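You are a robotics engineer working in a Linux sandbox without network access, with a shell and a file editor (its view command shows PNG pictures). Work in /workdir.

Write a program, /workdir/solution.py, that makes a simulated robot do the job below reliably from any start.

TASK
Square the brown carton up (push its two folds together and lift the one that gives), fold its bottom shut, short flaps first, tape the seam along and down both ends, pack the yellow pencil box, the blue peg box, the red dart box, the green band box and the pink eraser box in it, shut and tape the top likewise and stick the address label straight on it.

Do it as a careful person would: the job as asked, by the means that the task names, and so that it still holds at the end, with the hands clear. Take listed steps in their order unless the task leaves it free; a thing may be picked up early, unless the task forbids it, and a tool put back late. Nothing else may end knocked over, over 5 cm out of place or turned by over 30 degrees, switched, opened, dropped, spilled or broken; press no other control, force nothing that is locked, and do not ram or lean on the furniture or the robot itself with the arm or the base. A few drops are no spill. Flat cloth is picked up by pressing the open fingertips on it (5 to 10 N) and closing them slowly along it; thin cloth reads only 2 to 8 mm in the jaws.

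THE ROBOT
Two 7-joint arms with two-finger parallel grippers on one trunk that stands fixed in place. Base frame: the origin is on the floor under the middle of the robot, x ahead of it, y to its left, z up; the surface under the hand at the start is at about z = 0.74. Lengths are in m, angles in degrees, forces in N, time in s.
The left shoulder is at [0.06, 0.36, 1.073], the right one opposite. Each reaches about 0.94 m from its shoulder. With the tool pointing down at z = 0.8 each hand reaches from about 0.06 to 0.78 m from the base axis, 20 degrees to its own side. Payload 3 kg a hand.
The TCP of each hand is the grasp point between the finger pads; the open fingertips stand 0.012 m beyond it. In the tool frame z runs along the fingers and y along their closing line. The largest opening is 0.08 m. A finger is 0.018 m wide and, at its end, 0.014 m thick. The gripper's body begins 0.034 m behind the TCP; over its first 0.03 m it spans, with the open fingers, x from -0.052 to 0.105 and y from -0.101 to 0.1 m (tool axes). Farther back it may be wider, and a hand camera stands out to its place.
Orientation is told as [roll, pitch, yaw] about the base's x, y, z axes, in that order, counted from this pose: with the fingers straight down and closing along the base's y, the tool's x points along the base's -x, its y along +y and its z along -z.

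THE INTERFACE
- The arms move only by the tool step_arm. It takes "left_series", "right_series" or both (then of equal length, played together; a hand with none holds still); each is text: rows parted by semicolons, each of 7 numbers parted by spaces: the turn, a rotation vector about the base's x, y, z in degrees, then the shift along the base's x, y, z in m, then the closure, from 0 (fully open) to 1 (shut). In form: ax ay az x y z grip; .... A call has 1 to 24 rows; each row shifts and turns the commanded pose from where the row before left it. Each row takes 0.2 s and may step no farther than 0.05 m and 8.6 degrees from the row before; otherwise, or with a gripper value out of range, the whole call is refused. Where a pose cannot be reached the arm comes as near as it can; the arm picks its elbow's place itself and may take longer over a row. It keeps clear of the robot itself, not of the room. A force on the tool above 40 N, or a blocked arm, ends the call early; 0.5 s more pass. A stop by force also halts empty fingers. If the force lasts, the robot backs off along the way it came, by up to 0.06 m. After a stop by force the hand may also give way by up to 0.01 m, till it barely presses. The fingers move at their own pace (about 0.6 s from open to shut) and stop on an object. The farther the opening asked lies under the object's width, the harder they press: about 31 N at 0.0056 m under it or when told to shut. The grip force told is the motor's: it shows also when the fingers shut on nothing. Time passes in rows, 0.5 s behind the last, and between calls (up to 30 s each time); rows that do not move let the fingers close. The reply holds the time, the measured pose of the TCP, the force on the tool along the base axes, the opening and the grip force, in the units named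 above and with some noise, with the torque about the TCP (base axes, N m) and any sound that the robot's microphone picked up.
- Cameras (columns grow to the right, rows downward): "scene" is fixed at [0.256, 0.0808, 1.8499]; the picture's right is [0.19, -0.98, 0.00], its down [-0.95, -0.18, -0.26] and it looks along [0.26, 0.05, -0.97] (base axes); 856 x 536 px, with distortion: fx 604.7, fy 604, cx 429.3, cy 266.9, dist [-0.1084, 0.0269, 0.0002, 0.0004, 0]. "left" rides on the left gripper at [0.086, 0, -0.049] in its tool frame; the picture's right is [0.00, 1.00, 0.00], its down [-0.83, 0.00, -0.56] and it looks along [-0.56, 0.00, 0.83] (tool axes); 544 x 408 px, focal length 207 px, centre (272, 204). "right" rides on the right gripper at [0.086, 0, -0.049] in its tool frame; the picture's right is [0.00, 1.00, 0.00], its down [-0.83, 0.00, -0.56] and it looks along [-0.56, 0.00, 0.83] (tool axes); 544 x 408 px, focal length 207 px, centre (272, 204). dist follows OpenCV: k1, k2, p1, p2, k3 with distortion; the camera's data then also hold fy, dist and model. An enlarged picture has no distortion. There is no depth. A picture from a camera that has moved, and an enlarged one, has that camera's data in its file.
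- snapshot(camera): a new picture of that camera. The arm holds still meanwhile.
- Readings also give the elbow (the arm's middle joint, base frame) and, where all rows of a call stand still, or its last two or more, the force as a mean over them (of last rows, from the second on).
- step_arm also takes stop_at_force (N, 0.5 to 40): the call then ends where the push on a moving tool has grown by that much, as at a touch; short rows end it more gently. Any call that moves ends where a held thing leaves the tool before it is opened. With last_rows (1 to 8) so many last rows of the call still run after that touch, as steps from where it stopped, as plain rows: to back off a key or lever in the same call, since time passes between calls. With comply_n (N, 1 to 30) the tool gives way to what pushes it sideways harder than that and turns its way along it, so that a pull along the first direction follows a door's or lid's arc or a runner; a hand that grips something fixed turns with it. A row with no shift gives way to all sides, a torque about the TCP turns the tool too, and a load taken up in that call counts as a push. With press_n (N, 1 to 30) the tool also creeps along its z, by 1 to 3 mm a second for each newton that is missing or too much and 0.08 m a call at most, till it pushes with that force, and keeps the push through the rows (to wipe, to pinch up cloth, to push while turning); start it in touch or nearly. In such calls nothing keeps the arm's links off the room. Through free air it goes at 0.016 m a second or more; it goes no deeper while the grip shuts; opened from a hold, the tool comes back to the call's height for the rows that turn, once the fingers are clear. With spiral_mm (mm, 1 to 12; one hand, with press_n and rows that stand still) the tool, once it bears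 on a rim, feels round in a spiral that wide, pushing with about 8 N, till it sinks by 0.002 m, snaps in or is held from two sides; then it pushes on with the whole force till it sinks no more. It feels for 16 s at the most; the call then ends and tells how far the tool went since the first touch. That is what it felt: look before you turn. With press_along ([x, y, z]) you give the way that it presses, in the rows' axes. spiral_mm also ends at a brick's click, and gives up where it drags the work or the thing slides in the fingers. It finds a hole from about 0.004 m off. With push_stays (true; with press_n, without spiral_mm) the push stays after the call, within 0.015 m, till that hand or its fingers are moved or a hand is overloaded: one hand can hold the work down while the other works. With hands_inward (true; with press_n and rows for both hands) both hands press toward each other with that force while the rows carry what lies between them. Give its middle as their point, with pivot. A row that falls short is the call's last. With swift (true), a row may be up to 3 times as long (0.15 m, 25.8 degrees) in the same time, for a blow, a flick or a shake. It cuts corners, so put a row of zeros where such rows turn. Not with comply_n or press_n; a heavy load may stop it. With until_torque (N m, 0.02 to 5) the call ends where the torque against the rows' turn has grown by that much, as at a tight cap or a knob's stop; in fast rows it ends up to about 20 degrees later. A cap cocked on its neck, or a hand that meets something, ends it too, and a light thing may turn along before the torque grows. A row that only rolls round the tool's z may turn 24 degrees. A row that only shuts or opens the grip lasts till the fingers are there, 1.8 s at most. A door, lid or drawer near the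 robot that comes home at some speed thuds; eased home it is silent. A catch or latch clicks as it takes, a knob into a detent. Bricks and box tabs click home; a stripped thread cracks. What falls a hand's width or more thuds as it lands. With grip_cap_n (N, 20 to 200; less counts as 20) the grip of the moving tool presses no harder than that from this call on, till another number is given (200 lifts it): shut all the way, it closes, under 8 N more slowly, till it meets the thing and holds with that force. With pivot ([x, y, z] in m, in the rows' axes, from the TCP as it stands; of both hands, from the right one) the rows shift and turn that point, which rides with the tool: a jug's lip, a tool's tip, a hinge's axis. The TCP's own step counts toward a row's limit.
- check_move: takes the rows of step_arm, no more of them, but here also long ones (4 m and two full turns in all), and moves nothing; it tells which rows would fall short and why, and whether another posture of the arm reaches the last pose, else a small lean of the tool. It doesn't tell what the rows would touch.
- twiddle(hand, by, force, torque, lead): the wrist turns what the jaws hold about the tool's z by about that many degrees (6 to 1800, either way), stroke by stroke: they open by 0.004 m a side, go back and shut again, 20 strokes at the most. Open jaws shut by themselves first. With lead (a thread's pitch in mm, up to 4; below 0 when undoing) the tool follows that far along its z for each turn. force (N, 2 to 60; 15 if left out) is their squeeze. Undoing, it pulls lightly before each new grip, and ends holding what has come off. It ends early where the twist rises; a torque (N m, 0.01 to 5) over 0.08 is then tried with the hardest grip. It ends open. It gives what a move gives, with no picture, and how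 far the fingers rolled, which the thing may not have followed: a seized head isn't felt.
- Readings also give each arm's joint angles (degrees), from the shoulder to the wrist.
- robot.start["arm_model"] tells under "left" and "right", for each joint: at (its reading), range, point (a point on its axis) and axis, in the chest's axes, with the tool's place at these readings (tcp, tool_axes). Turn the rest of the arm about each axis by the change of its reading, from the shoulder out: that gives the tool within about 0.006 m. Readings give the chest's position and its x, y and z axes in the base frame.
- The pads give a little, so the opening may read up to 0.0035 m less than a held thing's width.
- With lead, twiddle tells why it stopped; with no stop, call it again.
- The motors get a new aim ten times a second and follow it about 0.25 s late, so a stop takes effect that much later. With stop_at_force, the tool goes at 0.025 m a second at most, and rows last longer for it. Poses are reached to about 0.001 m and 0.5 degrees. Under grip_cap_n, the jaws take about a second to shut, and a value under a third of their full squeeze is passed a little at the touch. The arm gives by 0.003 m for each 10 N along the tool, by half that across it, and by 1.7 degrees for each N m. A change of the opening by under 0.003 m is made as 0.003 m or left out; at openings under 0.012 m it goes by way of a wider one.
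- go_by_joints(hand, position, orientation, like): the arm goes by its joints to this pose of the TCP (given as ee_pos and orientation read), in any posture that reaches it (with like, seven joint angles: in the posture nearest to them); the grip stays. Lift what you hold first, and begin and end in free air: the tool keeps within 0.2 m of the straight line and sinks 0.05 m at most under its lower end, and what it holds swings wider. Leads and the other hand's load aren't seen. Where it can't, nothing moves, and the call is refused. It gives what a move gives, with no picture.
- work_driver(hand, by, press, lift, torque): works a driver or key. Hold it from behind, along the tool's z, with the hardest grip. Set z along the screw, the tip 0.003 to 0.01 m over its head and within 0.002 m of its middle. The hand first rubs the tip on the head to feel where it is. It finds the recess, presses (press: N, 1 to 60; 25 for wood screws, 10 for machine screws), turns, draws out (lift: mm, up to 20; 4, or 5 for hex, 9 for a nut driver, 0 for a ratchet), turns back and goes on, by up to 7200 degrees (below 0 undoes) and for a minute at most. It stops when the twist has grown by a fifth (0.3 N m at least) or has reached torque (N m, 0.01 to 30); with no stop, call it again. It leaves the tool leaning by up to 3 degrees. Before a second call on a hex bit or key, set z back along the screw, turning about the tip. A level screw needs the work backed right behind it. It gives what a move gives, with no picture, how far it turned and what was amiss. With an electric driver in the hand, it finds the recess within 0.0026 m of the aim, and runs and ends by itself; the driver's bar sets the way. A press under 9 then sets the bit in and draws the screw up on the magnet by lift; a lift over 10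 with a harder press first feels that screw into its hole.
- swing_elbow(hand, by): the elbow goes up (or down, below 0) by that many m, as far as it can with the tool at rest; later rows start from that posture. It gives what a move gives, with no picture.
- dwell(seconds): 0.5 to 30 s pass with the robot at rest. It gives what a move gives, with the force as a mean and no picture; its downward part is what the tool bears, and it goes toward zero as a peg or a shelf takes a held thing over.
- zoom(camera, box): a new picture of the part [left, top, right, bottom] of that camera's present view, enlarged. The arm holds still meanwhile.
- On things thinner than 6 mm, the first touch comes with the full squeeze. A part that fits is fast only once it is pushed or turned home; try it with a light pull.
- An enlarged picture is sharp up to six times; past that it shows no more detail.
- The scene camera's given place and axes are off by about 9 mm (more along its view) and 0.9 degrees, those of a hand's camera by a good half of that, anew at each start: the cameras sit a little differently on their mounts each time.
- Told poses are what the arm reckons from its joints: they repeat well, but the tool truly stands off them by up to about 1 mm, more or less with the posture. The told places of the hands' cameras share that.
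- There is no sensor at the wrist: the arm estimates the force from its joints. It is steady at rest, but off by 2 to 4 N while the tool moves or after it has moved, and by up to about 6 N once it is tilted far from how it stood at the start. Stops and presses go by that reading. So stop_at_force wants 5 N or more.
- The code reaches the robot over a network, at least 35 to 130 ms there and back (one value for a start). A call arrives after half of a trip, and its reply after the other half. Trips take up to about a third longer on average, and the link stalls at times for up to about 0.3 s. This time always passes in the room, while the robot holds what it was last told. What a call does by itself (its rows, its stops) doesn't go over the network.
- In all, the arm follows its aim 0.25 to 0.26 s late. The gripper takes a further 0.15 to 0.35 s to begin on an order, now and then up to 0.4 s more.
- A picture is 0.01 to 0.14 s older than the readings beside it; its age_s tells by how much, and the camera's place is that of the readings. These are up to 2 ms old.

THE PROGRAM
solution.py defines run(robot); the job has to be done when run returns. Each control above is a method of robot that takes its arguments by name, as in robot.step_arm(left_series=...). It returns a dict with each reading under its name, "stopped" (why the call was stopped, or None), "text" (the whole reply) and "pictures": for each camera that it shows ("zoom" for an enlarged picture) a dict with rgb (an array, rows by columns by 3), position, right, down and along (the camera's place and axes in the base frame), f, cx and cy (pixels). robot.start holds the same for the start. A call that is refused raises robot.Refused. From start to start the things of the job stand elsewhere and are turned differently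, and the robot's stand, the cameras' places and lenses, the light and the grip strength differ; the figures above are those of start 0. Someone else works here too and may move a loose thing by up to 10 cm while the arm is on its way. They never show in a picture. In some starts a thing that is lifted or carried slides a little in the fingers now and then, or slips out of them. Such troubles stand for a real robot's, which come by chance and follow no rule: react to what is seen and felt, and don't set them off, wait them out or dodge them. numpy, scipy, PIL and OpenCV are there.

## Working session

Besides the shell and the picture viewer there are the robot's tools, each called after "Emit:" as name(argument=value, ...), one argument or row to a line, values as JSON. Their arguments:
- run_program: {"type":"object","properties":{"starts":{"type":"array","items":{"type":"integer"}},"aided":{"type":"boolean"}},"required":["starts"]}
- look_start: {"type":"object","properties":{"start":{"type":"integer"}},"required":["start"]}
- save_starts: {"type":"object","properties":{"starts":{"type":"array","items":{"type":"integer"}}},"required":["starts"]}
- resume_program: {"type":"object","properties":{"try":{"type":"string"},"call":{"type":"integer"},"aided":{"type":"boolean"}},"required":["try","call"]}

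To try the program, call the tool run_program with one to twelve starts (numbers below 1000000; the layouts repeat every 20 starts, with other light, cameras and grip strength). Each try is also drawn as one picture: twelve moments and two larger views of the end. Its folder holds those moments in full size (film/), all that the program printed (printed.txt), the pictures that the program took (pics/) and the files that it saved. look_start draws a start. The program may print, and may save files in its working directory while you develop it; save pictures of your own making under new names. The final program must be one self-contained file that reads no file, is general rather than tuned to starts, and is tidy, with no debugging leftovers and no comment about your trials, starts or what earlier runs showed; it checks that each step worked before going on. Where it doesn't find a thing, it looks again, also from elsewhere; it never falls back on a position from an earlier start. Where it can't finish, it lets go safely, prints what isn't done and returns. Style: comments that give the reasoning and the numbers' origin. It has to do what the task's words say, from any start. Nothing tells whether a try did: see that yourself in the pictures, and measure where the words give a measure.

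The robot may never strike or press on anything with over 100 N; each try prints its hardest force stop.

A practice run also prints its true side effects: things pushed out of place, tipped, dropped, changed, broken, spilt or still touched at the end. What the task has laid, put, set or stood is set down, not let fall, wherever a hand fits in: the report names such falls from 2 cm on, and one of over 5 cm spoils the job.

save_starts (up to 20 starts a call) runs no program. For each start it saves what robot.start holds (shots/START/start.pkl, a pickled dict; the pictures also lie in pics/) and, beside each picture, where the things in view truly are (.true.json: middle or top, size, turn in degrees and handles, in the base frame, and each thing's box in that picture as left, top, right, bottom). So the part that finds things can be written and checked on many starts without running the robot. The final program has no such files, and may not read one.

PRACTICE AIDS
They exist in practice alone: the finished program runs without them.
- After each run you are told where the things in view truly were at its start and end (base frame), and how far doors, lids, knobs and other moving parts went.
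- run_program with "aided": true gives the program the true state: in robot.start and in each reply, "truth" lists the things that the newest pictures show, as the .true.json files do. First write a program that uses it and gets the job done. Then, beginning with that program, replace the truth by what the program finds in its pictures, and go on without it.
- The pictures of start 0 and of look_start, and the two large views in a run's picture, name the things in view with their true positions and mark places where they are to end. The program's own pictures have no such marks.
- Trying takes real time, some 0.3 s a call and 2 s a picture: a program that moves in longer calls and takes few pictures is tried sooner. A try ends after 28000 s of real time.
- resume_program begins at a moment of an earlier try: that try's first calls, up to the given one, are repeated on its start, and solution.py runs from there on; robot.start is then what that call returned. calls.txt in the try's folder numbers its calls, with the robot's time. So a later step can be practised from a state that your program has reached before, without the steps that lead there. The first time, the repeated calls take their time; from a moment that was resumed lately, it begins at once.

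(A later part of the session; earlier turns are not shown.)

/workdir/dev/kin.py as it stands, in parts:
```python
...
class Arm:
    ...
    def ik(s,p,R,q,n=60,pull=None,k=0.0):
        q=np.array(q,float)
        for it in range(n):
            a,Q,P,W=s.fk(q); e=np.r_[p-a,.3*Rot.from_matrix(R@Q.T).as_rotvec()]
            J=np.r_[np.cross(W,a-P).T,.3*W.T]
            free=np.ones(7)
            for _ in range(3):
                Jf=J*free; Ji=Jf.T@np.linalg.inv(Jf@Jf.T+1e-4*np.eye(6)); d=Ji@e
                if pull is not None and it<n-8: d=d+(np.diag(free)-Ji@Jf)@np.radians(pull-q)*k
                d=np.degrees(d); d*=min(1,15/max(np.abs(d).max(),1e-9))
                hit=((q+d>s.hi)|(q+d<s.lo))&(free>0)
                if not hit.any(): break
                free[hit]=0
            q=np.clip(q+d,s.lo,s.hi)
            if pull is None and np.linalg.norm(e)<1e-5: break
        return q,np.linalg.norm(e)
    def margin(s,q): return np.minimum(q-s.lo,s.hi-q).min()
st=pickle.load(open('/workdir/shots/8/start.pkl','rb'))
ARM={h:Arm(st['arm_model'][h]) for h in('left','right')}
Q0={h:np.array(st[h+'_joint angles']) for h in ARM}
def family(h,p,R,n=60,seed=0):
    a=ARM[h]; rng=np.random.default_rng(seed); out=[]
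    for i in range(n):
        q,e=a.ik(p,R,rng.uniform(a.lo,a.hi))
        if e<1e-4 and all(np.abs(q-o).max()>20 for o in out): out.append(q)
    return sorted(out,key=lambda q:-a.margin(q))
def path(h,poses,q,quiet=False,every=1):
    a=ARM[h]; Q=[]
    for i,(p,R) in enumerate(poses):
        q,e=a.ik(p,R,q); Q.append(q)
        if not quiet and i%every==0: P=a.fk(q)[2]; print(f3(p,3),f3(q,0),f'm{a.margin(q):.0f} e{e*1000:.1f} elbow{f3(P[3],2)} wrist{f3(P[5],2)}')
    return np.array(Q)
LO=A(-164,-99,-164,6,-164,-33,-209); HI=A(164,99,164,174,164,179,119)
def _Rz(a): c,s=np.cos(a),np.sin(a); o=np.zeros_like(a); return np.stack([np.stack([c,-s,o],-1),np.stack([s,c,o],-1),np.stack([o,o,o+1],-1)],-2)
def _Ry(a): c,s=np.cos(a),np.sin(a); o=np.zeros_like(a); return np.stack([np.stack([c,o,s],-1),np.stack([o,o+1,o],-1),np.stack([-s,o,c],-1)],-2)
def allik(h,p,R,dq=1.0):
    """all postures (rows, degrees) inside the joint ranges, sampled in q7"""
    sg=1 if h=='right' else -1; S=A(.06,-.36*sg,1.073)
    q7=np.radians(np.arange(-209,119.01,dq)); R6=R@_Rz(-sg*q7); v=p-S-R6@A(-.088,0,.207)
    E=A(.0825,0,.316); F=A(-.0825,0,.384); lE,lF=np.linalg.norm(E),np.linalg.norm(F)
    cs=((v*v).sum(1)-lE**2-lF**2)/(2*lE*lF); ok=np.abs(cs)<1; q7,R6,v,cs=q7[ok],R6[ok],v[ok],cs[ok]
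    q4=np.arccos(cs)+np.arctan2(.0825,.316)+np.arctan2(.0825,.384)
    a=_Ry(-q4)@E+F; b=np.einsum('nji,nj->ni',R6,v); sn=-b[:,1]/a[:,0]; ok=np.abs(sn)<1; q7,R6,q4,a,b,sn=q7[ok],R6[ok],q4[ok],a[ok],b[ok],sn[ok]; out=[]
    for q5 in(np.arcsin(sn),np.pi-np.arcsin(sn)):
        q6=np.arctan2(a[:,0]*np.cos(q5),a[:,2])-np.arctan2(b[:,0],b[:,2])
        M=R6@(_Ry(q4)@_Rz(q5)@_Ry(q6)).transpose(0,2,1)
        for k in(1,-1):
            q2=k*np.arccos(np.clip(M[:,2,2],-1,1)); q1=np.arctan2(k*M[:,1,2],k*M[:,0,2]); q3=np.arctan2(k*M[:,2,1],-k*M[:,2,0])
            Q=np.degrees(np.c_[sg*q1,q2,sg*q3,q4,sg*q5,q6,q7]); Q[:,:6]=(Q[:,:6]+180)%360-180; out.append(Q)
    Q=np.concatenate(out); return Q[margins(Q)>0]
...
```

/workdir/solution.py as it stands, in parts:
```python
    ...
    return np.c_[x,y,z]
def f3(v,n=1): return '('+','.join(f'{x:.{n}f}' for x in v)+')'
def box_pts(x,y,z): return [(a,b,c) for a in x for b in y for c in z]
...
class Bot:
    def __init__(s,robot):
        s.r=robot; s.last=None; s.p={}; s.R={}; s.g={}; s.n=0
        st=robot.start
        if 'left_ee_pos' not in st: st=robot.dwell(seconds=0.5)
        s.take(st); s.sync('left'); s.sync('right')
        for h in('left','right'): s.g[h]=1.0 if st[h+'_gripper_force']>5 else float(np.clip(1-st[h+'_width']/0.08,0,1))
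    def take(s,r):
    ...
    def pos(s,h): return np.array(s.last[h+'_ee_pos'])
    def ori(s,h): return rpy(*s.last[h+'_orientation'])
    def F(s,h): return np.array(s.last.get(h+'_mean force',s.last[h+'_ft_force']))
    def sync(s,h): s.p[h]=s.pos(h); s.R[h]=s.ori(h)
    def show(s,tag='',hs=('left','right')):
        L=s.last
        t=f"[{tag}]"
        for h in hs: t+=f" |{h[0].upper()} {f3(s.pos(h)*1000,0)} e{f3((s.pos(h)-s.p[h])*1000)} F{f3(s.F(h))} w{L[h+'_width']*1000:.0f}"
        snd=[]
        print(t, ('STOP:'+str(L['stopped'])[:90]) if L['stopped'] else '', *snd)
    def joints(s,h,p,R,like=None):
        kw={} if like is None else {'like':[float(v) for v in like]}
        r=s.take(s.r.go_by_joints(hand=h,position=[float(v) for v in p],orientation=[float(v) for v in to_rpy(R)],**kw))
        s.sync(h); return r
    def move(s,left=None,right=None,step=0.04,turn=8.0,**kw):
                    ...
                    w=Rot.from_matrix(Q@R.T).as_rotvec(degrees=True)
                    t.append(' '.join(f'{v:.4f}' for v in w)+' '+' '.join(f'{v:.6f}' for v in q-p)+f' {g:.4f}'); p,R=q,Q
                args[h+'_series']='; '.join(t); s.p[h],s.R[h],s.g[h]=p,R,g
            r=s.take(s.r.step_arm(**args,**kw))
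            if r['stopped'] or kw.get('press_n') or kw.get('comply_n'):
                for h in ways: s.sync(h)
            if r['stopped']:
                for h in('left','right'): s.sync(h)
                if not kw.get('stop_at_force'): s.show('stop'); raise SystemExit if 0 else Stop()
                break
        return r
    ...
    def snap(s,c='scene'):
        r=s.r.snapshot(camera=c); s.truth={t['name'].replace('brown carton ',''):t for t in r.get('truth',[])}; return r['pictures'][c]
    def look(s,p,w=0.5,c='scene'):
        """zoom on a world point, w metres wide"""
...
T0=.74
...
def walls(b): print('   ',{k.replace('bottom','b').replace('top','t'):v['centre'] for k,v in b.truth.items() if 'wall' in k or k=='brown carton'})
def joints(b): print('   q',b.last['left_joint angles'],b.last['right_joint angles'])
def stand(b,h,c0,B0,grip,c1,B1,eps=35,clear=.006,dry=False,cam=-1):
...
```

```bash
cd /workdir
python3 - <<'E'
import pickle
for s in (0,4,8,13,19):
    st=pickle.load(open(f'/workdir/shots/{s}/start.pkl','rb')); print(st['chest position'])
print([k for k in st]); print({k:(v if k!='rgb' else 0) for k,v in st['pictures']['left'].items()})
E
cat > dev/core.py <<'E'
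import math

import cv2
import numpy as np
from scipy.optimize import least_squares
from scipy.spatial.transform import Rotation

# ---------------------------------------------------------------- geometry

X, Y, Z = np.eye(3)
DOWN = np.diag([-1.0, 1.0, -1.0])  # tool axes at roll = pitch = yaw = 0
TABLE = 0.74


def vec(*values):
    return np.array(values, float)


def unit(v):
    return np.asarray(v, float) / np.linalg.norm(v)


def sin(degrees):
    return np.sin(np.radians(degrees))


def cos(degrees):
    return np.cos(np.radians(degrees))


def heading(degrees):
    return vec(cos(degrees), sin(degrees), 0)


def wrap(degrees, period=360):
    return (degrees + period / 2) % period - period / 2


def rot(axis, degrees):
    return Rotation.from_rotvec(unit(axis) * np.radians(degrees)).as_matrix()


def turn_between(a, b):
    """Rotation vector (degrees, base axes) that takes the axes a to the axes b."""
    return Rotation.from_matrix(b @ np.swapaxes(a, -1, -2)).as_rotvec(degrees=True)


def tool_axes(z, x):
    """Tool axes with the fingers along z and the camera on the side of x."""
    z = unit(z)
    x = unit(x - z * (x @ z))
    return np.c_[x, np.cross(z, x), z]


def grid(xs, ys, zs):
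    return np.array([(x, y, z) for x in xs for y in ys for z in zs], float)


def split(start, goal, step, turn):
    """Poses after start up to goal, in equal steps of at most step m and turn degrees."""
    w = turn_between(start[1], goal[1])
    n = max(1, math.ceil(max(np.linalg.norm(goal[0] - start[0]) / step, np.linalg.norm(w) / turn) - 1e-6))
    return n, lambda f: (start[0] + (goal[0] - start[0]) * f,
                         Rotation.from_rotvec(w * f, degrees=True).as_matrix() @ start[1])


class Failed(Exception):
    """A step did not work; the text says what was seen or felt."""


# ---------------------------------------------------------------- arm model
# step_arm keeps the arms off each other but not off the room, and the room's wall runs
# close by the left shoulder. So the program carries a model of the arms and chooses, before
# each stretch of work, a posture from which that stretch stays clear of everything.

# Link lengths and ranges are those of robot.start["arm_model"] with all joints turned to zero.
JOINT_LOW = vec(-164, -99, -164, 6, -164, -33, -209)
JOINT_HIGH = vec(164, 99, 164, 174, 164, 179, 119)
UPPER_ARM, FOREARM, WRIST = vec(0.0825, 0, 0.316), vec(-0.0825, 0, 0.384), vec(-0.088, 0, 0.207)

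# Balls (x, y, z, radius) that fill the right arm's outline, link by link; the left arm is its
# mirror image. Each list is told from the joint that carries it, the last from the TCP.
LINK_BALLS = [np.array(balls) for balls in (
    [(0, 0.06, 0, 0.062), (0, -0.06, 0, 0.062), (0, 0, -0.1, 0.062)],
    [(0, 0, 0.1, 0.062), (0, 0, 0.16, 0.06), (0, 0, 0.22, 0.06)],
    [(0, 0.068, 0, 0.056), (0, 0, 0, 0.056), (0, -0.068, 0, 0.056), (-0.05, 0, -0.04, 0.055)],
    [(-0.05, 0, 0.04, 0.055), (-0.0825, 0, 0.1, 0.06), (-0.0825, 0, 0.16, 0.06)],
    [(0, 0.04, -0.18, 0.05), (0, 0.075, -0.13, 0.035), (0, 0.09, -0.08, 0.033), (0, 0.075, 0, 0.055)],
    [(0, 0, 0, 0.052), (-0.045, 0, 0, 0.05), (-0.088, 0, -0.035, 0.048), (-0.088, 0, 0.01, 0.048)],
    [(0, y, z, 0.024) for y in (-0.08, -0.04, 0, 0.04, 0.08) for z in (-0.056, -0.085)]
    + [(0.092, 0, -0.066, 0.026), (-0.04, 0, -0.063, 0.02), (0, 0, -0.125, 0.046), (0, 0, -0.16, 0.046),
       (0, 0, -0.005, 0.017)])]
SHOULDER_BALLS = 6  # so many of them make up the shoulder and the upper arm,
ARM_BALLS = 21  # and so many the arm without its hand


def about(axis, degrees):
    """Stack of rotations about the y (1) or z (2) axis."""
    c, s = cos(degrees), sin(degrees)
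    m = np.zeros(np.shape(c) + (3, 3))
    i, j = (axis + 1) % 3, (axis + 2) % 3
    m[..., axis, axis], m[..., i, i], m[..., j, j], m[..., j, i], m[..., i, j] = 1, c, c, s, -s
    return m


def joint_margin(q):
    return np.minimum(q - JOINT_LOW, JOINT_HIGH - q).min(-1)


class Arm:
    """One arm: its model, the pose it was last told and what it carries."""

    def __init__(self, name, chest):
        self.name = name
        self.sign = 1 if name == "right" else -1
        self.shoulder = chest + vec(0.06, -0.36 * self.sign, 0)
        self.load = np.zeros((0, 4))  # balls round what the hand holds, in tool axes
        self.pose = self.grip = self.joints = self.measured = self.force = self.width = None

    def links(self, q):
        """Origin and axes of each link, for any stack of postures."""
        axes, R = [], np.eye(3)
        for i in range(7):
            R = R @ (about(1, q[..., i]) if i % 2 else about(2, self.sign * q[..., i]))
            axes.append(R)
        shoulder = self.shoulder + np.zeros(q.shape[:-1] + (3,))
        elbow = shoulder + axes[2] @ UPPER_ARM
        wrist = elbow + axes[3] @ FOREARM
        return [shoulder, shoulder, elbow, elbow, wrist, wrist, wrist + axes[5] @ WRIST], axes

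    def balls(self, q):
        """Centres and radii of the balls round the arm and its load."""
        sets = [b * vec(1, self.sign, 1, 1) for b in LINK_BALLS]
        sets[-1] = np.r_[sets[-1], self.load]
        centres = [o[..., None, :] + b[:, :3] @ np.swapaxes(R, -1, -2) for o, R, b in zip(*self.links(q), sets)]
        return np.concatenate(centres, -2), np.concatenate(sets)[:, 3]

    def postures(self, pose):
        """All postures that reach a pose, in closed form, for every second degree of the last joint."""
        q7 = np.arange(JOINT_LOW[6], JOINT_HIGH[6], 2.0)
        hand = pose[1] @ about(2, -self.sign * q7)
        reach = pose[0] - self.shoulder - hand @ WRIST
        upper, fore = np.linalg.norm(UPPER_ARM), np.linalg.norm(FOREARM)
        with np.errstate(invalid="ignore"):  # out of reach gives NaN, which the last line drops
            q4 = np.degrees(np.arccos(((reach ** 2).sum(1) - upper ** 2 - fore ** 2) / (2 * upper * fore))
                            + np.arcsin(UPPER_ARM[0] / upper) - np.arcsin(FOREARM[0] / fore))
            a, b = about(1, -q4) @ UPPER_ARM + FOREARM, np.einsum("nji,nj->ni", hand, reach)
            roll = np.degrees(np.arcsin(-b[:, 1] / a[:, 0]))
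            found = []
            for q5 in (roll, 180 - roll):
                q6 = np.degrees(np.arctan2(a[:, 0] * cos(q5), a[:, 2]) - np.arctan2(b[:, 0], b[:, 2]))
                m = hand @ np.swapaxes(about(1, q4) @ about(2, q5) @ about(1, q6), 1, 2)
                for k in (1, -1):
                    q1, q2, q3 = np.degrees([np.arctan2(k * m[:, 1, 2], k * m[:, 0, 2]), k * np.arccos(m[:, 2, 2]),
                                             np.arctan2(k * m[:, 2, 1], -k * m[:, 2, 0])])
                    found.append(np.c_[wrap(np.c_[self.sign * q1, q2, self.sign * q3, q4, self.sign * q5, q6]), q7])
            found = np.concatenate(found)
            return found[joint_margin(found) > 0]

    def follow(self, q, poses):
        """Postures along a path of rows, which the arm follows with the least turning of its joints."""
        path = [q]
        for start, goal in zip(poses, poses[1:]):
            n, at = split(start, goal, 0.04, 8)
            for k in range(1, n + 1):
                p, R = at(k / n)
                for _ in range(2):
                    origins, axes = self.links(q)
                    spin = np.stack([A[..., 1] if i % 2 else self.sign * A[..., 2] for i, A in enumerate(axes)], -2)
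                    lever = origins[6][..., None, :] - np.stack(origins[:1] * 3 + origins[3:], -2)
                    J = np.concatenate([np.cross(spin, lever), spin], -1)
                    error = np.concatenate([p - origins[6], np.radians(turn_between(axes[6], R))], -1)
                    gain = np.linalg.solve(np.swapaxes(J, -1, -2) @ J + 1e-5 * np.eye(6), error[..., None])
                    q = q + np.degrees(J @ gain)[..., 0]
                path.append(q)
        return np.stack(path, -2)
E
cat > dev/motion.py <<'E'


# ---------------------------------------------------------------- moving


def gap(a, b):
    """Least distance between two sets of balls, for each posture of the first."""
    apart = np.linalg.norm(a[0][..., :, None, :] - b[0], axis=-1)
    return (apart - a[1][:, None] - b[1]).min((-1, -2))


class Mover:
    """The robot's controls in terms of poses (TCP, tool axes), with the checks that they lack."""

    def __init__(self, robot):
        self.robot = robot
        reading = robot.dwell(seconds=0.5)
        self.left, self.right = (Arm(name, np.array(reading["chest position"])) for name in ("left", "right"))
        self.arms = (self.left, self.right)
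        self.sounds = []
        self.wall = 0.51  # y of the room's wall: just beside the left shoulder till it has been seen
        self.leaflet = 0.62  # x of the leaflet's foot, likewise at its nearest
        self.blocks = {}  # things that stand in the way, as (lowest corner, highest corner)
        self.read(reading)
        for arm in self.arms:
            arm.pose = arm.measured
            arm.grip = 1.0 if reading[arm.name + "_gripper_force"] > 5 else float(np.clip(1 - arm.width / 0.08, 0, 1))

    def read(self, reply):
        for arm in self.arms:
            turn = Rotation.from_euler("xyz", reply[arm.name + "_orientation"], degrees=True)
            arm.measured = (np.array(reply[arm.name + "_ee_pos"]), turn.as_matrix() @ DOWN)
            arm.joints = np.array(reply[arm.name + "_joint angles"])
            arm.force = np.array(reply[arm.name + "_ft_force"])
            arm.width = reply[arm.name + "_width"]
        for line in reply["text"].split("\n"):
            if line.startswith("heard"):
                self.sounds += line.split(":", 1)[1].replace(",", " ").split()
        return reply

    def other(self, arm):
        return self.right if arm is self.left else self.left

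    def wait(self, seconds=0.5):
        self.read(self.robot.dwell(seconds=seconds))

    def rows(self, ways, step=0.045, turn=8.0, **options):
        """Take one hand, or both in step, through poses (TCP, axes[, closure]); tell if a touch ended it."""
        ways = {arm: [way] if isinstance(way, tuple) else way for arm, way in ways.items()}
        lines = {arm: [] for arm in ways}
        for i in range(len(next(iter(ways.values())))):
            legs = {arm: split(lines[arm][-1] if i else arm.pose, way[i], step, turn) for arm, way in ways.items()}
            n = max(leg[0] for leg in legs.values())
            for arm, way in ways.items():
                grip = way[i][2] if len(way[i]) > 2 else lines[arm][-1][2] if i else arm.grip
                lines[arm] += [(*legs[arm][1](k / n), grip) for k in range(1, n + 1)]
        self.audit(lines)  # DEV
        for first in range(0, len(next(iter(lines.values()))), 24):
            series = {}
            for arm, line in lines.items():
                text = []
                for p, R, arm.grip in line[first:first + 24]:
                    text.append(" ".join(f"{v:.6f}" for v in (*turn_between(arm.pose[1], R), *(p - arm.pose[0]), arm.grip)))
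                    arm.pose = (p, R)
                series[arm.name + "_series"] = "; ".join(text)
            stopped = self.read(self.robot.step_arm(**series, **options))["stopped"]
            if stopped or "press_n" in options:
                for arm in lines:
                    arm.pose = arm.measured
            if stopped:
                if "stop_at_force" in options and "blocked" not in stopped:
                    return True
                raise Failed("the arm was stopped: " + stopped)
        return False

    def line(self, arm, poses, **options):
        return self.rows({arm: poses}, **options)

    def shift(self, arm, by, **options):
        return self.line(arm, (arm.pose[0] + by, arm.pose[1]), **options)

    def jaws(self, arm, opening):
        """Set the opening (m) and wait for the fingers."""
        self.line(arm, (*arm.pose, 1 - opening / 0.08))
        self.wait()

    def room(self, arm, q, in_transit):
        """Clearance of postures, 1 being ample and 0 a touch or a joint at its end.

        At work the hand is meant to be near things, so then only the arm is kept off them.
        """
        centres, radii = arm.balls(q)
        x, y, z = np.moveaxis(centres, -1, 0)
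        # The leaflet is 0.265 m high and leans back by 0.193 m, which gives its normal.
        free = np.maximum(0.81 * (self.leaflet - x) + 0.59 * (z - TABLE), z - TABLE - 0.265)
        free = np.minimum(free, z - TABLE - 0.08)  # the label feeder is the tallest of the low things
        for low, high in self.blocks.values():
            free = np.minimum(free, np.linalg.norm(np.clip(centres, low, high) - centres, axis=-1))
        free = (free - radii)[..., :None if in_transit else ARM_BALLS].min(-1)
        own = np.linalg.norm(centres[..., ARM_BALLS - 4:, None, :] - centres[..., None, :SHOULDER_BALLS, :], axis=-1)
        own = (own - radii[ARM_BALLS - 4:, None] - radii[:SHOULDER_BALLS]).min((-1, -2))
        other = self.other(arm)
        # Nearer than about 0.02 m to itself the robot swings an elbow away, on the left into the wall.
        return np.stack([joint_margin(q) / 20, (self.wall - (y + radii).max(-1)) / 0.025, free / 0.03,
                         (own - 0.015) / 0.04, (gap((centres, radii), other.balls(other.joints)) - 0.02) / 0.04])

    def transit_room(self, arm, postures):
        """Least clearance on the straight way, in joint space, through postures; its start is not judged."""
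        f = np.linspace(0, 1, 13)[1:, None]
        way = np.concatenate([a + (b - a) * f for a, b in zip(postures, postures[1:])])
        allowed = np.minimum(self.room(arm, np.array([postures[0], postures[-1]]), True).min(1), 0.4)
        return (self.room(arm, way, True).min(1) - allowed)[1:].min()

    def choose(self, arm, poses):
        """Postures for the first pose, ranked by the clearance on the rows through the others."""
        q = arm.postures(poses[0])
        q = q[(np.abs(q[:, 0]) < 100) & (np.abs(q[:, 2]) < 130)]  # upper arm neither behind the back nor wrung
        if not len(q):
            return q, q[:, 0]
        q = q[::max(1, len(q) // 70)]
        path = arm.follow(q, poses)
        keep = np.unique(np.linspace(0, path.shape[1] - 1, 12).round().astype(int))
        clear = np.minimum(self.room(arm, path[:, keep], False).min((0, 2)), joint_margin(path).min(1) / 20)
        order = np.argsort(np.abs(q - arm.joints).sum(1) / 1000 - np.minimum(clear, 1))
        return q[order], clear[order]

    def reach(self, arm, poses):
        """Go through free air to the first pose, in a posture that suits the rows through the others."""
        poses = [poses] if isinstance(poses, tuple) else poses
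        options, clear = self.choose(arm, poses)
        goals = options[clear > max(0, clear.max(initial=0) - 0.35)][:6]
        self.plan_note(arm, options, clear)  # DEV
        for way in self.ways(arm, goals, poses[0]):
            if self.transit_room(arm, [arm.joints] + way) > -0.1:
                for q in way:
                    origins, axes = arm.links(q)
                    angles = Rotation.from_matrix(axes[6] @ DOWN).as_euler("xyz", degrees=True)
                    reply = self.read(self.robot.go_by_joints(
                        hand=arm.name, position=origins[6].tolist(), orientation=angles.tolist(), like=q.tolist()))
                    arm.pose = (origins[6], axes[6])
                    self.way_note(arm, q)  # DEV
                    if reply["stopped"]:
                        arm.pose = arm.measured
                        raise Failed("the arm was stopped: " + reply["stopped"])
                return
        raise Failed(f"the {arm.name} arm finds no clear way to {np.round(poses[0][0], 2)}")

    def ways(self, arm, goals, pose):
        """Ways to the goal postures: straight first, then over higher and higher poses."""
        for q in goals:
            yield [q]
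        for rise in (0.06, 0.12, 0.2):
            above_start = arm.follow(arm.joints, [arm.pose, (arm.pose[0] + rise * Z, arm.pose[1])])[-1]
            for q in goals:
                above_goal = arm.follow(q, [pose, (pose[0] + rise * Z, pose[1])])[-1]
                for way in ([above_start, q], [above_goal, q], [above_start, above_goal, q]):
                    if min(map(joint_margin, way)) > 2:
                        yield way
        for q in goals:
            for q1 in (15, 35, -5):  # over a folded posture with the hand high up
                yield [vec(q1, -20, 0, 125, 0, 75, (q[6] + arm.joints[6]) / 2), q]
E
cat > dev/devlib.py <<'E'


# ---- development aids (left out of the final file)
np.set_printoptions(precision=4, suppress=True, linewidth=200)
A=vec; T0=TABLE
def f3(v,n=1): return '('+','.join(f'{x:.{n}f}' for x in v)+')'
def _audit(s,lines):
    for arm,line in lines.items():
        path=arm.follow(arm.joints,[arm.pose]+line); r=s.room(arm,path,False).min(1)
        if len(lines)>1: r=r[:4]
        if r.min()<.15: print('  !audit',arm.name,'lim/wall/free/own/other',f3(r,2),f3(line[-1][0],3),f3(path[-1],0))
Mover.audit=_audit
Mover.plan_note=lambda s,arm,o,c: (len(c)==0 or c.max()<.5) and print('  !plan',arm.name,f3(c[:3],2),len(o) and f3(o[0],0))
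Mover.way_note=lambda s,arm,q: np.abs(q-arm.joints).max()>4 and print('  !way',arm.name,f3(q,0),f3(arm.joints,0))
def _show(s,tag='',*arms):
    print(f'[{tag}]'+''.join(f" |{a.name[0].upper()} {f3(a.measured[0]*1000,0)} e{f3((a.measured[0]-a.pose[0])*1000)} F{f3(a.force)} w{a.width*1000:.1f}" for a in arms or s.arms),*s.sounds); s.sounds.clear()
Mover.show=_show
def _look(s,p,w=0.5,c='scene'):
    if c=='scene':
        if not hasattr(s,'cam'): s.cam=s.robot.start.get('pictures',{}).get('scene') or s.robot.snapshot(camera='scene')['pictures']['scene']
        k=s.cam
    else:
        P,R=getattr(s,c).measured; k=dict(position=P+R@A(.086,0,-.049),right=R@Y,down=R@A(-.827,0,-.562),along=R@A(-.562,0,.827),f=206.9,cx=272,cy=204)
    d=np.asarray(p)-k['position']; z=d@k['along']; u=k['cx']+k['f']*(d@k['right'])/z; v=k['cy']+k['f']*(d@k['down'])/z; a=k['f']*w/2/z
    W,H=(856,536) if c=='scene' else (544,408); a=min(a,W/2); b=a*H/W
    u=min(max(u,a),W-a); v=min(max(v,b),H-b)
    r=s.robot.zoom(camera=c,box=[int(max(0,u-a)),int(max(0,v-b)),int(min(W,u+a)),int(min(H,v+b))])
    s.truth={t['name'].replace('brown carton ',''):t for t in r.get('truth',[])}
    T=s.truth; print('   ',{k.replace(' flap','').replace('bottom','b').replace('top','t'):v['now'] for k,v in T.items() if 'now' in v and(abs(v['now'])>2.5 and abs(v['now']-90)>1.5)}, [T['brown carton'][k] for k in('centre','yaw','tilt')] if 'brown carton' in T else '')
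    return r['pictures']['zoom']
Mover.look=_look
Mover.q=lambda s: print('   q',f3(s.left.joints,0),f3(s.right.joints,0))
def rectpose(b,z):
    T=b.truth
    if 'brown carton' in T: b.front=T['brown carton']
    f=np.array(b.front['centre']); s=heading(b.front['yaw']); s=-s if s[0]>0 else s; n=np.cross(Z,s); c=f+n*.07175; c[2]=z
    return c,s,n
def handR(side,n,tau,pitch=0): return rot(n,pitch)@tool_axes(-side*n*sin(tau)-Z*cos(tau),-side*n*cos(tau)+Z*sin(tau))
TIP=A(.009,0,.012)
E
cat > dev/e.sh <<'E'
#!/bin/bash
# experiment: core + motion + devlib + stdin (def main(b))
cd /workdir; cat dev/core.py dev/motion.py dev/devlib.py dev/keep.py - > solution.py
cat >> solution.py <<'F'
def run(robot):
    b=Mover(robot); b.wall=.52; b.leaflet=.69
    try: main(b,b.left,b.right)
    except Failed as e: print('ABORT',e); b.show(); b.q(); b.look(A(.48,0,.85),.9)
F
E
chmod +x dev/e.sh; cat > dev/keep.py <<'E'
def flipW(c,s,c1,tau=58,g0=40,grip=(.05,.022)):
    n=np.cross(Z,s)
    def st(f,pre,up=0,side=1):
        Q=rot(n,-90*f); cc=c+(c1-c)*f; cc[2]=T0+.116*cos(90*f)+.1035*sin(90*f)+up
        R=Q@handR(side,n,tau,g0); return cc+Q@(s*grip[0]+Z*grip[1]+side*n*(.0735-pre))-R@TIP,R,.75
    return st
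E
cat > dev/fake.py <<'E'
"""kinematic stand-in for the robot: dry runs of motion code"""
import numpy as np,re
def make(ns,ql,qr,gl=1,gr=1):
    Arm,Rotation,DOWN=ns['Arm'],ns['Rotation'],ns['DOWN']
    class Fake:
        class Refused(Exception): pass
        def __init__(s):
            s.a={h:Arm(h,np.array([0,0,1.073])) for h in('left','right')}; s.q={'left':np.array(ql,float),'right':np.array(qr,float)}; s.g={'left':gl,'right':gr}; s.start={}; s.t=0; s.calls=0
            s.cmd={h:s.fk(h) for h in s.a}
        def fk(s,h): o,a=s.a[h].links(s.q[h]); return o[6],a[6]
        def rep(s):
            s.calls+=1; r={'chest position':[0,0,1.073],'text':'','stopped':None,'time':s.t}
            for h in s.a:
                p,R=s.fk(h); r[h+'_ee_pos']=p; r[h+'_orientation']=Rotation.from_matrix(R@DOWN).as_euler('xyz',degrees=True); r[h+'_joint angles']=s.q[h]; r[h+'_ft_force']=[0,0,0]; r[h+'_moment']=[0,0,0]; r[h+'_width']=.08*(1-s.g[h]); r[h+'_gripper_force']=0
            return r
        def dwell(s,seconds): s.t+=seconds; return s.rep()
        def go_by_joints(s,hand,position,orientation,like): s.t+=1+np.abs(s.q[hand]-like).max()/60; s.q[hand]=np.array(like); s.cmd[hand]=s.fk(hand); return s.rep()
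        def step_arm(s,**k):
            for h in s.a:
                if h+'_series' in k:
                    P=[s.cmd[h]]; rows=k[h+'_series'].split(';')
                    for row in rows:
                        v=np.array(row.split(),float); assert np.linalg.norm(v[:3])<=8.6 and np.linalg.norm(v[3:6])<=.05 and 0<=v[6]<=1,row
                        P.append((P[-1][0]+v[3:6],Rotation.from_rotvec(v[:3],degrees=True).as_matrix()@P[-1][1])); s.g[h]=v[6]
                    s.q[h]=s.a[h].follow(s.q[h],P)[-1]; s.cmd[h]=P[-1]
            s.t+=.5+.2*len(rows); return s.rep()
    return Fake()
E
dev/e.sh <<'E'
def main(b,L,Rr):
    G=A(.462,-.342,.768); R=DOWN@rot(Y,8); c=A(.468,.069,.856); s=heading(176)
    b.blocks['carton']=(c-A(.11,.08,.2),c+A(.11,.08,.05))
    Q=rot(Y,-8); Rr.load=np.array([[*(Q@A(-u-.18,v-.034,0)),r] for u,v,r in[(0,0,.03),(-.04,.02,.03),(-.104,.059,.058),(-.23,.034,.02),(-.275,.034,.02)]])
    b.shift(L,Z*.05); b.reach(L,(A(.42,.3,1.05),tool_axes(-Z,Y))); b.q()
    b.reach(Rr,[(G+Z*.15,R),(G,R)]); b.q(); b.line(Rr,(G+Z*.02,R)); b.line(Rr,(G-Z*.01,R),stop_at_force=6,step=.01); b.show('down',Rr); b.jaws(Rr,.056); Rr.load=Rr.load[:0]; b.shift(Rr,Z*.15)
    st=flipW(c,s,A(.52,.05,0))
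    def to(*a,step=.015): b.rows({L:st(*a,side=-1),Rr:st(*a,side=1)},step=step)
    F=np.linspace(0,1,13)
    for arm in b.arms: b.reach(arm,[st(0,-.04,.1,arm.sign)]+[st(f,0,0,arm.sign) for f in F[::3]]+[st(1,-.05,.1,arm.sign)])
    b.q(); del b.blocks['carton']
    to(0,-.02,0,step=.03); to(0,.005,0,step=.005); b.show('press')
    b.rows({a:[st(f,.005,.008,a.sign) for f in F[:7]] for a in b.arms},step=.02); b.show('half'); b.look(c,.6)
    b.rows({a:[st(f,.005,.008,a.sign) for f in F[7:]] for a in b.arms},step=.02); b.show('turned'); b.q()
    to(1,.005,.001,step=.003); b.show('down'); to(1,-.02,.001,step=.008); to(1,-.05,.1,step=.03); b.look(c,.6); b.q()
E
cat > dev/dry.py <<'E'
import sys,time; sys.path.insert(0,'/workdir/dev'); import fake
ns={}; exec(open('/workdir/solution.py').read(),ns); ns['Mover'].look=lambda *a,**k:None
t=time.time(); r=fake.make(ns,eval(sys.argv[1]),eval(sys.argv[2])); ns['run'](r); print('cpu',time.time()-t,'robot',r.t)
E
python3 dev/dry.py "[27.7,-25.6,19.4,163.8,9.2,30.4,11.0]" "[-92.9,51.2,120.6,150.3,90.9,37.3,41.0]"
```

```text
[-0.0002, -0.0001, 1.073]
[0.0001, -0.0, 1.073]
[0.0001, 0.0, 1.0731]
[-0.0, 0.0, 1.0729]
[-0.0, -0.0002, 1.0731]
['stopped', 'text', 'time', 'left_ee_pos', 'left_orientation', 'left_ft_force', 'left_moment', 'left_width', 'left_gripper_force', 'left_joint angles', 'left_elbow', 'right_ee_pos', 'right_orientation', 'right_ft_force', 'right_moment', 'right_width', 'right_gripper_force', 'right_joint angles', 'right_elbow', 'chest position', 'chest axes', 'pictures', 'arm_model']
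{'position': array([0.4212, 0.4595, 1.0493]), 'right': array([3.e-04, 1.e+00, 2.e-04]), 'down': array([ 8.275e-01, -3.000e-04,  5.616e-01]), 'along': array([ 0.5616, -0.    , -0.8275]), 'f': 206.9, 'cx': 272.0, 'cy': 204.0, 'age_s': 0.048, 'rgb': 0}
   q (-4,-32,13,153,8,59,-87) (-93,51,121,150,91,37,41)
   q (-4,-32,13,153,8,59,-87) (-95,47,96,145,-52,65,41)
[down] |R (462,-342,758) e(-0.0,-0.0,0.0) F(0.0,0.0,0.0) w0.0
  !plan left (0.46,0.41,0.37) (-63,-43,67,165,109,94,-1)
   q (-63,-43,67,165,109,94,-1) (-79,26,113,152,142,22,-43)
[press] |L (425,156,877) e(-0.0,-0.0,0.0) F(0.0,0.0,0.0) w20.0 |R (413,-11,877) e(0.0,0.0,0.0) F(0.0,0.0,0.0) w20.0
[half] |L (480,144,953) e(-0.0,-0.0,0.0) F(0.0,0.0,0.0) w20.0 |R (468,-22,953) e(-0.0,0.0,-0.0) F(0.0,0.0,0.0) w20.0
[turned] |L (547,132,901) e(-0.0,-0.0,0.0) F(0.0,0.0,0.0) w20.0 |R (535,-35,901) e(-0.0,0.0,0.0) F(0.0,0.0,0.0) w20.0
   q (-127,-49,125,110,84,115,80) (-114,-46,124,116,98,105,89)
[down] |L (547,132,894) e(-0.0,-0.0,0.0) F(0.0,0.0,0.0) w20.0 |R (535,-35,894) e(0.0,0.0,0.0) F(0.0,0.0,0.0) w20.0
   q (-128,-41,117,110,76,121,84) (-111,-36,113,120,88,108,92)
cpu 0.468212366104126 robot 29.322104452375996
```

```bash
cd /workdir; python3 - <<'E'
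s=open('dev/motion.py').read()
s=s.replace("order = np.argsort(np.abs(q - arm.joints).sum(1) / 1000 - np.minimum(clear, 1))","order = np.argsort(np.abs(q - arm.joints).sum(1) / 2000 + np.abs(q[:, 2]) / 400 - np.minimum(clear, 1))")
s=s.replace("        for low, high in self.blocks.values():","        free = np.minimum(free, x + 0.2)  # what stands behind the robot is never seen\n        for low, high in self.blocks.values():")
open('dev/motion.py','w').write(s)
import re
m=open('solution.py').read(); main=m[m.index('def main'):m.index('def run(robot)')]; open('/tmp/main.py','w').write(main)
E
dev/e.sh < /tmp/main.py; python3 dev/dry.py "[27.7,-25.6,19.4,163.8,9.2,30.4,11.0]" "[-92.9,51.2,120.6,150.3,90.9,37.3,41.0]" | grep -v '^\['
```

```text
   q (4,-31,5,153,3,59,-83) (-93,51,121,150,91,37,41)
   q (4,-31,5,153,3,59,-83) (-7,-6,10,149,2,44,1)
  !plan left (0.46,0.41,0.37) (-63,-43,67,165,109,94,-1)
   q (-63,-43,67,165,109,94,-1) (30,-12,7,157,135,38,-17)
   q (-127,-49,125,110,84,115,80) (16,29,1,116,74,76,90)
   q (-128,-41,117,110,76,121,84) (13,16,-2,121,69,83,96)
cpu 0.7458696365356445 robot 31.237065334429804
```

Emit:
resume_program(
  try="047_start8",
  call=136,
  aided=true,
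)

```text
start 8: the program crashed; ended at 196 s after 5 calls; force stops 0; side effects: kit gun is still touched; picture: runs/049_start8/film.png
truly, at the start (base frame, m): brown carton middle [0.478, 0.02, 0.742], turned -90.0 degrees; yellow pencil box middle [0.41, 0.441, 0.754], turned 4.0 degrees; brown carton inside top [0.438, 0.02, 0.813], turned -90.0 degrees; blue peg box middle [0.413, 0.356, 0.76], turned 4.0 degrees; red dart box middle [0.422, 0.272, 0.755], turned 4.0 degrees; green band box middle [0.521, 0.415, 0.761], turned 4.0 degrees; pink eraser box middle [0.528, 0.315, 0.757], turned 4.0 degrees; address label middle [0.522, -0.485, 0.815], turned -90.0 degrees; brown carton back top flap middle [0.559, -0.12, 0.751], turned to 0.0 degrees (shut 90.0, open 0.0); brown carton front top flap middle [0.559, 0.02, 0.742], turned to 0.0 degrees (shut 90.0, open 0.0); brown carton left top flap middle [0.555, 0.05, 0.748], turned to 0.0 degrees (shut 90.0, open 0.0); brown carton back wall middle [0.478, -0.12, 0.751], turned to 178.0 degrees (shut 90.0, open 0.0); brown carton left wall middle [0.478, 0.05, 0.748], turned to 2.0 degrees (shut 90.0, open 0.0); carton leaflet middle [0.788, -0.055, 0.873], turned -90.0 degrees; brown carton back bottom flap middle [0.397, -0.12, 0.751], turned to 0.0 degrees (shut 90.0, open 0.0); brown carton front bottom flap middle [0.397, 0.02, 0.742], turned to 0.0 degrees (shut 90.0, open 0.0)
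truly, at the end (base frame, m): brown carton middle [0.473, 0.14, 0.856], turned 176.0 degrees; yellow pencil box middle [0.41, 0.441, 0.754], turned 4.0 degrees; brown carton inside top [0.468, 0.069, 0.896], turned 176.0 degrees; blue peg box middle [0.413, 0.356, 0.76], turned 4.0 degrees; red dart box middle [0.422, 0.272, 0.755], turned 4.0 degrees; green band box middle [0.521, 0.415, 0.761], turned 4.0 degrees; pink eraser box middle [0.528, 0.315, 0.757], turned 4.0 degrees; address label middle [0.522, -0.485, 0.815], turned -90.0 degrees; red tape gun middle [0.453, -0.078, 1.343], turned 176.0 degrees; brown carton front bottom flap middle [0.47, 0.105, 0.902], turned to 90.3 degrees (shut 90.0, open 0.0); brown carton right bottom flap middle [0.402, 0.073, 0.898], turned to 90.0 degrees (shut 90.0, open 0.0); brown carton right wall middle [0.366, 0.075, 0.856], turned to 89.6 degrees (shut 90.0, open 0.0); brown carton left bottom flap middle [0.534, 0.064, 0.898], turned to 90.0 degrees (shut 90.0, open 0.0); brown carton back bottom flap middle [0.465, 0.032, 0.902], turned to 90.1 degrees (shut 90.0, open 0.0); grey stock tray middle [0.463, 0.36, 0.746], turned 4.0 degrees; brown carton front top flap middle [0.473, 0.14, 0.775], turned to 1.0 degrees (shut 90.0, open 0.0)
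truly, parts that move: brown carton back top flap turns from 90 (shut) to 0 (open) degrees: 0 at the start, 0 to 0 on the way, 0 at the end; brown carton front top flap turns from 90 (shut) to 0 (open) degrees: 0 at the start, 0 to 1 on the way, 1 at the end; brown carton left top flap turns from 90 (shut) to 0 (open) degrees: 0 at the start, 0 to 0 on the way, 0 at the end; brown carton back wall turns from 90 (shut) to 0 (open) degrees: 178 at the start, 90.4 to 178 on the way, 90.4 at the end; brown carton left wall turns from 90 (shut) to 0 (open) degrees: 2 at the start, 2 to 2 on the way, 2 at the end; brown carton back bottom flap turns from 90 (shut) to 0 (open) degrees: 0 at the start, 0 to 90.1 on the way, 90.1 at the end; brown carton front bottom flap turns from 90 (shut) to 0 (open) degrees: 0 at the start, 0 to 90.3 on the way, 90.3 at the end; brown carton right bottom flap turns from 90 (shut) to 0 (open) degrees: 90 at the start, 90 to 90 on the way, 90 at the end
   q (5,-31,4,153,2,59,-83) (-93,51,121,150,91,37,41)
Traceback (most recent call last):
  File "solution.py", line 401, in run
    try: main(b,b.left,b.right)
         ~~~~^^^^^^^^^^^^^^^^^^
  File "solution.py", line 389, in main
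    b.reach(Rr,[(G+Z*.15,R),(G,R)]); b.q(); b.line(Rr,(G+Z*.02,R)); b.line(Rr,(G-Z*.01,R),stop_at_force=6,step=.01); b.show('down',Rr); b.jaws(Rr,.056); Rr.load=Rr.load[:0]; b.shift(Rr,Z*.15)
    ~~~~~~~^^^^^^^^^^^^^^^^^^^^^^^^
  File "solution.py", line 315, in reach
    reply = self.read(self.robot.go_by_joints(
                      ~~~~~~~~~~~~~~~~~~~~~~~^
Refused: it found no way there; nothing moved
```

```bash
cd /workdir; python3 - <<'E'
s=open('dev/motion.py').read()
a=s.index("        for way in self.ways(arm, goals, poses[0]):"); b=s.index("    def ways(")
s=s[:a]+'''        for _ in range(3):
            ways = self.ways(arm, goals, poses[0])
            way = next((w for w in ways if self.transit_room(arm, [arm.joints] + w) > -0.1), None)
            if way is None:
                break
            try:
                for q in way:
                    self.swing(arm, q)
                return
            except self.robot.Refused as refusal:
                print("  !refused", refusal, np.round(arm.joints), np.round(q))  # DEV
                goals = goals[np.abs(goals - way[-1]).max(1) > 10]
        raise Failed(f"the {arm.name} arm finds no clear way to {np.round(poses[0][0], 2)}")

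    def swing(self, arm, goal):
        """Go straight in joint space, in pieces so nearly straight for the tool that go_by_joints keeps to them."""
        start = arm.joints
        tcp = arm.links(start + (goal - start) * np.linspace(0, 1, 9)[:, None])[0][6]
        if np.linalg.norm(tcp - np.linspace(tcp[0], tcp[-1], 9), axis=1).max() > 0.12 or \\
                tcp[:, 2].min() < min(tcp[0, 2], tcp[-1, 2]) - 0.03 or np.abs(goal - start).max() > 150:
            self.swing(arm, (start + goal) / 2)
            return self.swing(arm, goal)
        origins, axes = arm.links(goal)
        angles = Rotation.from_matrix(axes[6] @ DOWN).as_euler("xyz", degrees=True)
        reply = self.read(self.robot.go_by_joints(
            hand=arm.name, position=origins[6].tolist(), orientation=angles.tolist(), like=goal.tolist()))
        arm.pose = (origins[6], axes[6])
        self.way_note(arm, goal)  # DEV
        if reply["stopped"]:
            arm.pose = arm.measured
            raise Failed("the arm was stopped: " + reply["stopped"])

'''+s[b:]
s=s.replace("for rise in (0.06, 0.12, 0.2):","for rise in (0.06, 0.12, 0.2):")
open('dev/motion.py','w').write(s)
E
dev/e.sh < /tmp/main.py; python3 - <<'E'
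ns={}; exec(open('/workdir/solution.py').read(),ns); globals().update(ns)
a=Arm('right',A(0,0,1.073)); q0=A(-92.9,51.2,120.6,150.3,90.9,37.3,41.0); o,ax=a.links(q0); q1=a.follow(q0,[(o[6],ax[6]),(o[6]+.2*Z,ax[6])])[-1]; q2=A(-7,-6,10,149,2,44,1)
for st in(q0,q1): print(f3(st,0)); print(a.links(st+(q2-st)*np.linspace(0,1,6)[:,None])[0][6].T)
E
```

```text
(-93,51,121,150,91,37,41)
[[ 0.4367  0.422   0.3991  0.4016  0.4317  0.4674]
 [-0.0752 -0.0576 -0.1019 -0.1856 -0.2719 -0.339 ]
 [ 1.1862  1.0188  0.893   0.8363  0.853   0.922 ]]
(-99,50,141,135,80,32,74)
[[ 0.4367  0.4791  0.4652  0.4523  0.4588  0.4674]
 [-0.0752 -0.0282 -0.0552 -0.1456 -0.2517 -0.339 ]
 [ 1.3862  1.1654  0.9788  0.8779  0.8705  0.922 ]]
```

```bash
cd /workdir; python3 - <<'E'
s=open('dev/motion.py').read()
a=s.index("    def transit_room("); b=s.index("    def choose(")
s=s[:a]+'''    def is_clear(self, arm, postures):
        """Whether the straight way in joint space through postures is free. Its ends may lie near things."""
        f = np.linspace(0, 1, 13)[:, None]
        way = np.concatenate([a + (b - a) * f for a, b in zip(postures, postures[1:])])
        tcp = arm.links(way)[0][6]
        gone = np.r_[0, np.cumsum(np.linalg.norm(np.diff(tcp, axis=0), axis=1))]
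        room = self.room(arm, way, True)[1:]
        needed = np.minimum(0.4, np.minimum(room[:, :1] + gone / 0.15, room[:, -1:] + (gone[-1] - gone) / 0.15))
        return (room > needed - 0.1).all() and tcp[:, 2].min() > min(tcp[0, 2], tcp[-1, 2]) - 0.03

'''+s[b:]
s=s.replace("if self.transit_room(arm, [arm.joints] + w) > -0.1)","if self.is_clear(arm, [arm.joints] + w))")
s=s.replace("for way in ([above_start, q], [above_goal, q], [above_start, above_goal, q]):","for way in ([above_goal, q], [above_start, q], [above_start, above_goal, q]):")
open('dev/motion.py','w').write(s)
E
dev/e.sh < /tmp/main.py;  python3 dev/dry.py "[27.7,-25.6,19.4,163.8,9.2,30.4,11.0]" "[-92.9,51.2,120.6,150.3,90.9,37.3,41.0]" | grep -v '^\['
```

```text
   q (4,-31,5,153,3,59,-83) (-93,51,121,150,91,37,41)
   q (4,-31,5,153,3,59,-83) (-7,-6,10,149,2,44,1)
  !plan left (0.46,0.41,0.37) (-63,-43,67,165,109,94,-1)
   q (-63,-43,67,165,109,94,-1) (30,-12,7,157,135,38,-17)
   q (-127,-49,125,110,84,115,80) (16,29,1,116,74,76,90)
   q (-128,-41,117,110,76,121,84) (13,16,-2,121,69,83,96)
cpu 0.8851661682128906 robot 32.2370653344298
```

Emit:
resume_program(
  try="047_start8",
  call=136,
  aided=true,
)

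```text
start 8: the program ran to its end; ended at 228 s after 24 calls; force stops 0; side effects: none; picture: runs/050_start8/film.png
truly, at the start (base frame, m): brown carton middle [0.478, 0.02, 0.742], turned -90.0 degrees; yellow pencil box middle [0.41, 0.441, 0.754], turned 4.0 degrees; brown carton inside top [0.438, 0.02, 0.813], turned -90.0 degrees; blue peg box middle [0.413, 0.356, 0.76], turned 4.0 degrees; red dart box middle [0.422, 0.272, 0.755], turned 4.0 degrees; green band box middle [0.521, 0.415, 0.761], turned 4.0 degrees; pink eraser box middle [0.528, 0.315, 0.757], turned 4.0 degrees; address label middle [0.522, -0.485, 0.815], turned -90.0 degrees; brown carton back top flap middle [0.559, -0.12, 0.751], turned to 0.0 degrees (shut 90.0, open 0.0); brown carton front top flap middle [0.559, 0.02, 0.742], turned to 0.0 degrees (shut 90.0, open 0.0); brown carton left top flap middle [0.555, 0.05, 0.748], turned to 0.0 degrees (shut 90.0, open 0.0); brown carton back wall middle [0.478, -0.12, 0.751], turned to 178.0 degrees (shut 90.0, open 0.0); brown carton left wall middle [0.478, 0.05, 0.748], turned to 2.0 degrees (shut 90.0, open 0.0); carton leaflet middle [0.788, -0.055, 0.873], turned -90.0 degrees; brown carton back bottom flap middle [0.397, -0.12, 0.751], turned to 0.0 degrees (shut 90.0, open 0.0); brown carton front bottom flap middle [0.397, 0.02, 0.742], turned to 0.0 degrees (shut 90.0, open 0.0)
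truly, at the end (base frame, m): brown carton middle [0.401, 0.133, 0.856], turned 178.0 degrees; yellow pencil box middle [0.41, 0.441, 0.754], turned 4.0 degrees; brown carton inside top [0.398, 0.061, 0.896], turned 178.0 degrees; blue peg box middle [0.413, 0.356, 0.76], turned 4.0 degrees; red dart box middle [0.422, 0.272, 0.755], turned 4.0 degrees; green band box middle [0.521, 0.415, 0.761], turned 4.0 degrees; pink eraser box middle [0.528, 0.315, 0.757], turned 4.0 degrees; address label middle [0.522, -0.485, 0.815], turned -90.0 degrees; brown carton left bottom flap middle [0.464, 0.059, 0.898], turned to 89.9 degrees (shut 90.0, open 0.0); brown carton left wall middle [0.499, 0.057, 0.856], turned to 89.6 degrees (shut 90.0, open 0.0); brown carton front bottom flap middle [0.4, 0.098, 0.902], turned to 90.3 degrees (shut 90.0, open 0.0); brown carton back bottom flap middle [0.396, 0.025, 0.902], turned to 90.1 degrees (shut 90.0, open 0.0); brown carton back wall middle [0.394, -0.01, 0.856], turned to 90.4 degrees (shut 90.0, open 0.0); brown carton left top flap middle [0.499, 0.057, 0.779], turned to 1.4 degrees (shut 90.0, open 0.0); brown carton right bottom flap middle [0.332, 0.064, 0.898], turned to 89.9 degrees (shut 90.0, open 0.0); brown carton back top flap middle [0.394, -0.01, 0.775], turned to 1.4 degrees (shut 90.0, open 0.0)
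truly, parts that move: brown carton back top flap turns from 90 (shut) to 0 (open) degrees: 0 at the start, 0 to 1.6 on the way, 1.4 at the end; brown carton front top flap turns from 90 (shut) to 0 (open) degrees: 0 at the start, -1.4 to 1 on the way, -0.4 at the end; brown carton left top flap turns from 90 (shut) to 0 (open) degrees: 0 at the start, 0 to 1.4 on the way, 1.4 at the end; brown carton back wall turns from 90 (shut) to 0 (open) degrees: 178 at the start, 90.4 to 178 on the way, 90.4 at the end; brown carton left wall turns from 90 (shut) to 0 (open) degrees: 2 at the start, 2 to 89.6 on the way, 89.6 at the end; brown carton back bottom flap turns from 90 (shut) to 0 (open) degrees: 0 at the start, 0 to 90.1 on the way, 90.1 at the end; brown carton front bottom flap turns from 90 (shut) to 0 (open) degrees: 0 at the start, 0 to 90.3 on the way, 90.3 at the end; brown carton right bottom flap turns from 90 (shut) to 0 (open) degrees: 90 at the start, 89.9 to 90 on the way, 89.9 at the end
   q (5,-31,4,153,2,59,-83) (-93,51,121,150,91,37,41)
   q (5,-31,4,153,2,59,-83) (-7,-6,10,150,2,44,2)
[down] |R (462,-341,768) e(0.0,0.0,0.0) F(-0.9,3.4,-2.0) w21.9
  !plan left (0.44,0.39,0.35) (-66,-50,70,165,112,100,1)
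  !way left (-66,-50,70,165,112,100,1) (-64,-45,68,165,110,95,-0)
   q (-64,-45,68,165,110,95,-0) (26,-12,10,157,135,39,-17)
[press] |L (425,161,877) e(0.5,5.4,0.3) F(2.8,11.5,-0.2) w20.1 |R (412,-15,876) e(-0.9,-4.6,-1.0) F(-0.7,-11.0,-1.1) w19.9
[half] |L (482,148,954) e(1.7,4.2,0.7) F(1.5,12.0,-1.7) w20.1 |R (468,-26,952) e(-0.1,-4.1,-0.7) F(-1.4,-9.4,2.6) w20.1
    {} [[0.489, 0.133, 0.89], 177.0, 91]
[turned] |L (549,136,902) e(1.8,4.3,1.1) F(1.4,3.2,-0.7) w20.1 |R (536,-39,902) e(0.4,-4.2,0.9) F(3.1,0.9,0.0) w19.9
   q (-126,-51,122,109,85,117,80) (15,29,1,116,74,76,90)
[down] |L (547,132,894) e(0.5,-0.1,0.5) F(1.4,0.9,-0.9) w20.1 |R (535,-34,894) e(-0.5,0.4,0.6) F(-0.3,2.8,-1.8) w19.9
    {} [[0.401, 0.133, 0.856], 178.0, 90]
   q (-126,-43,114,110,78,123,83) (12,16,-1,121,69,82,96)
```

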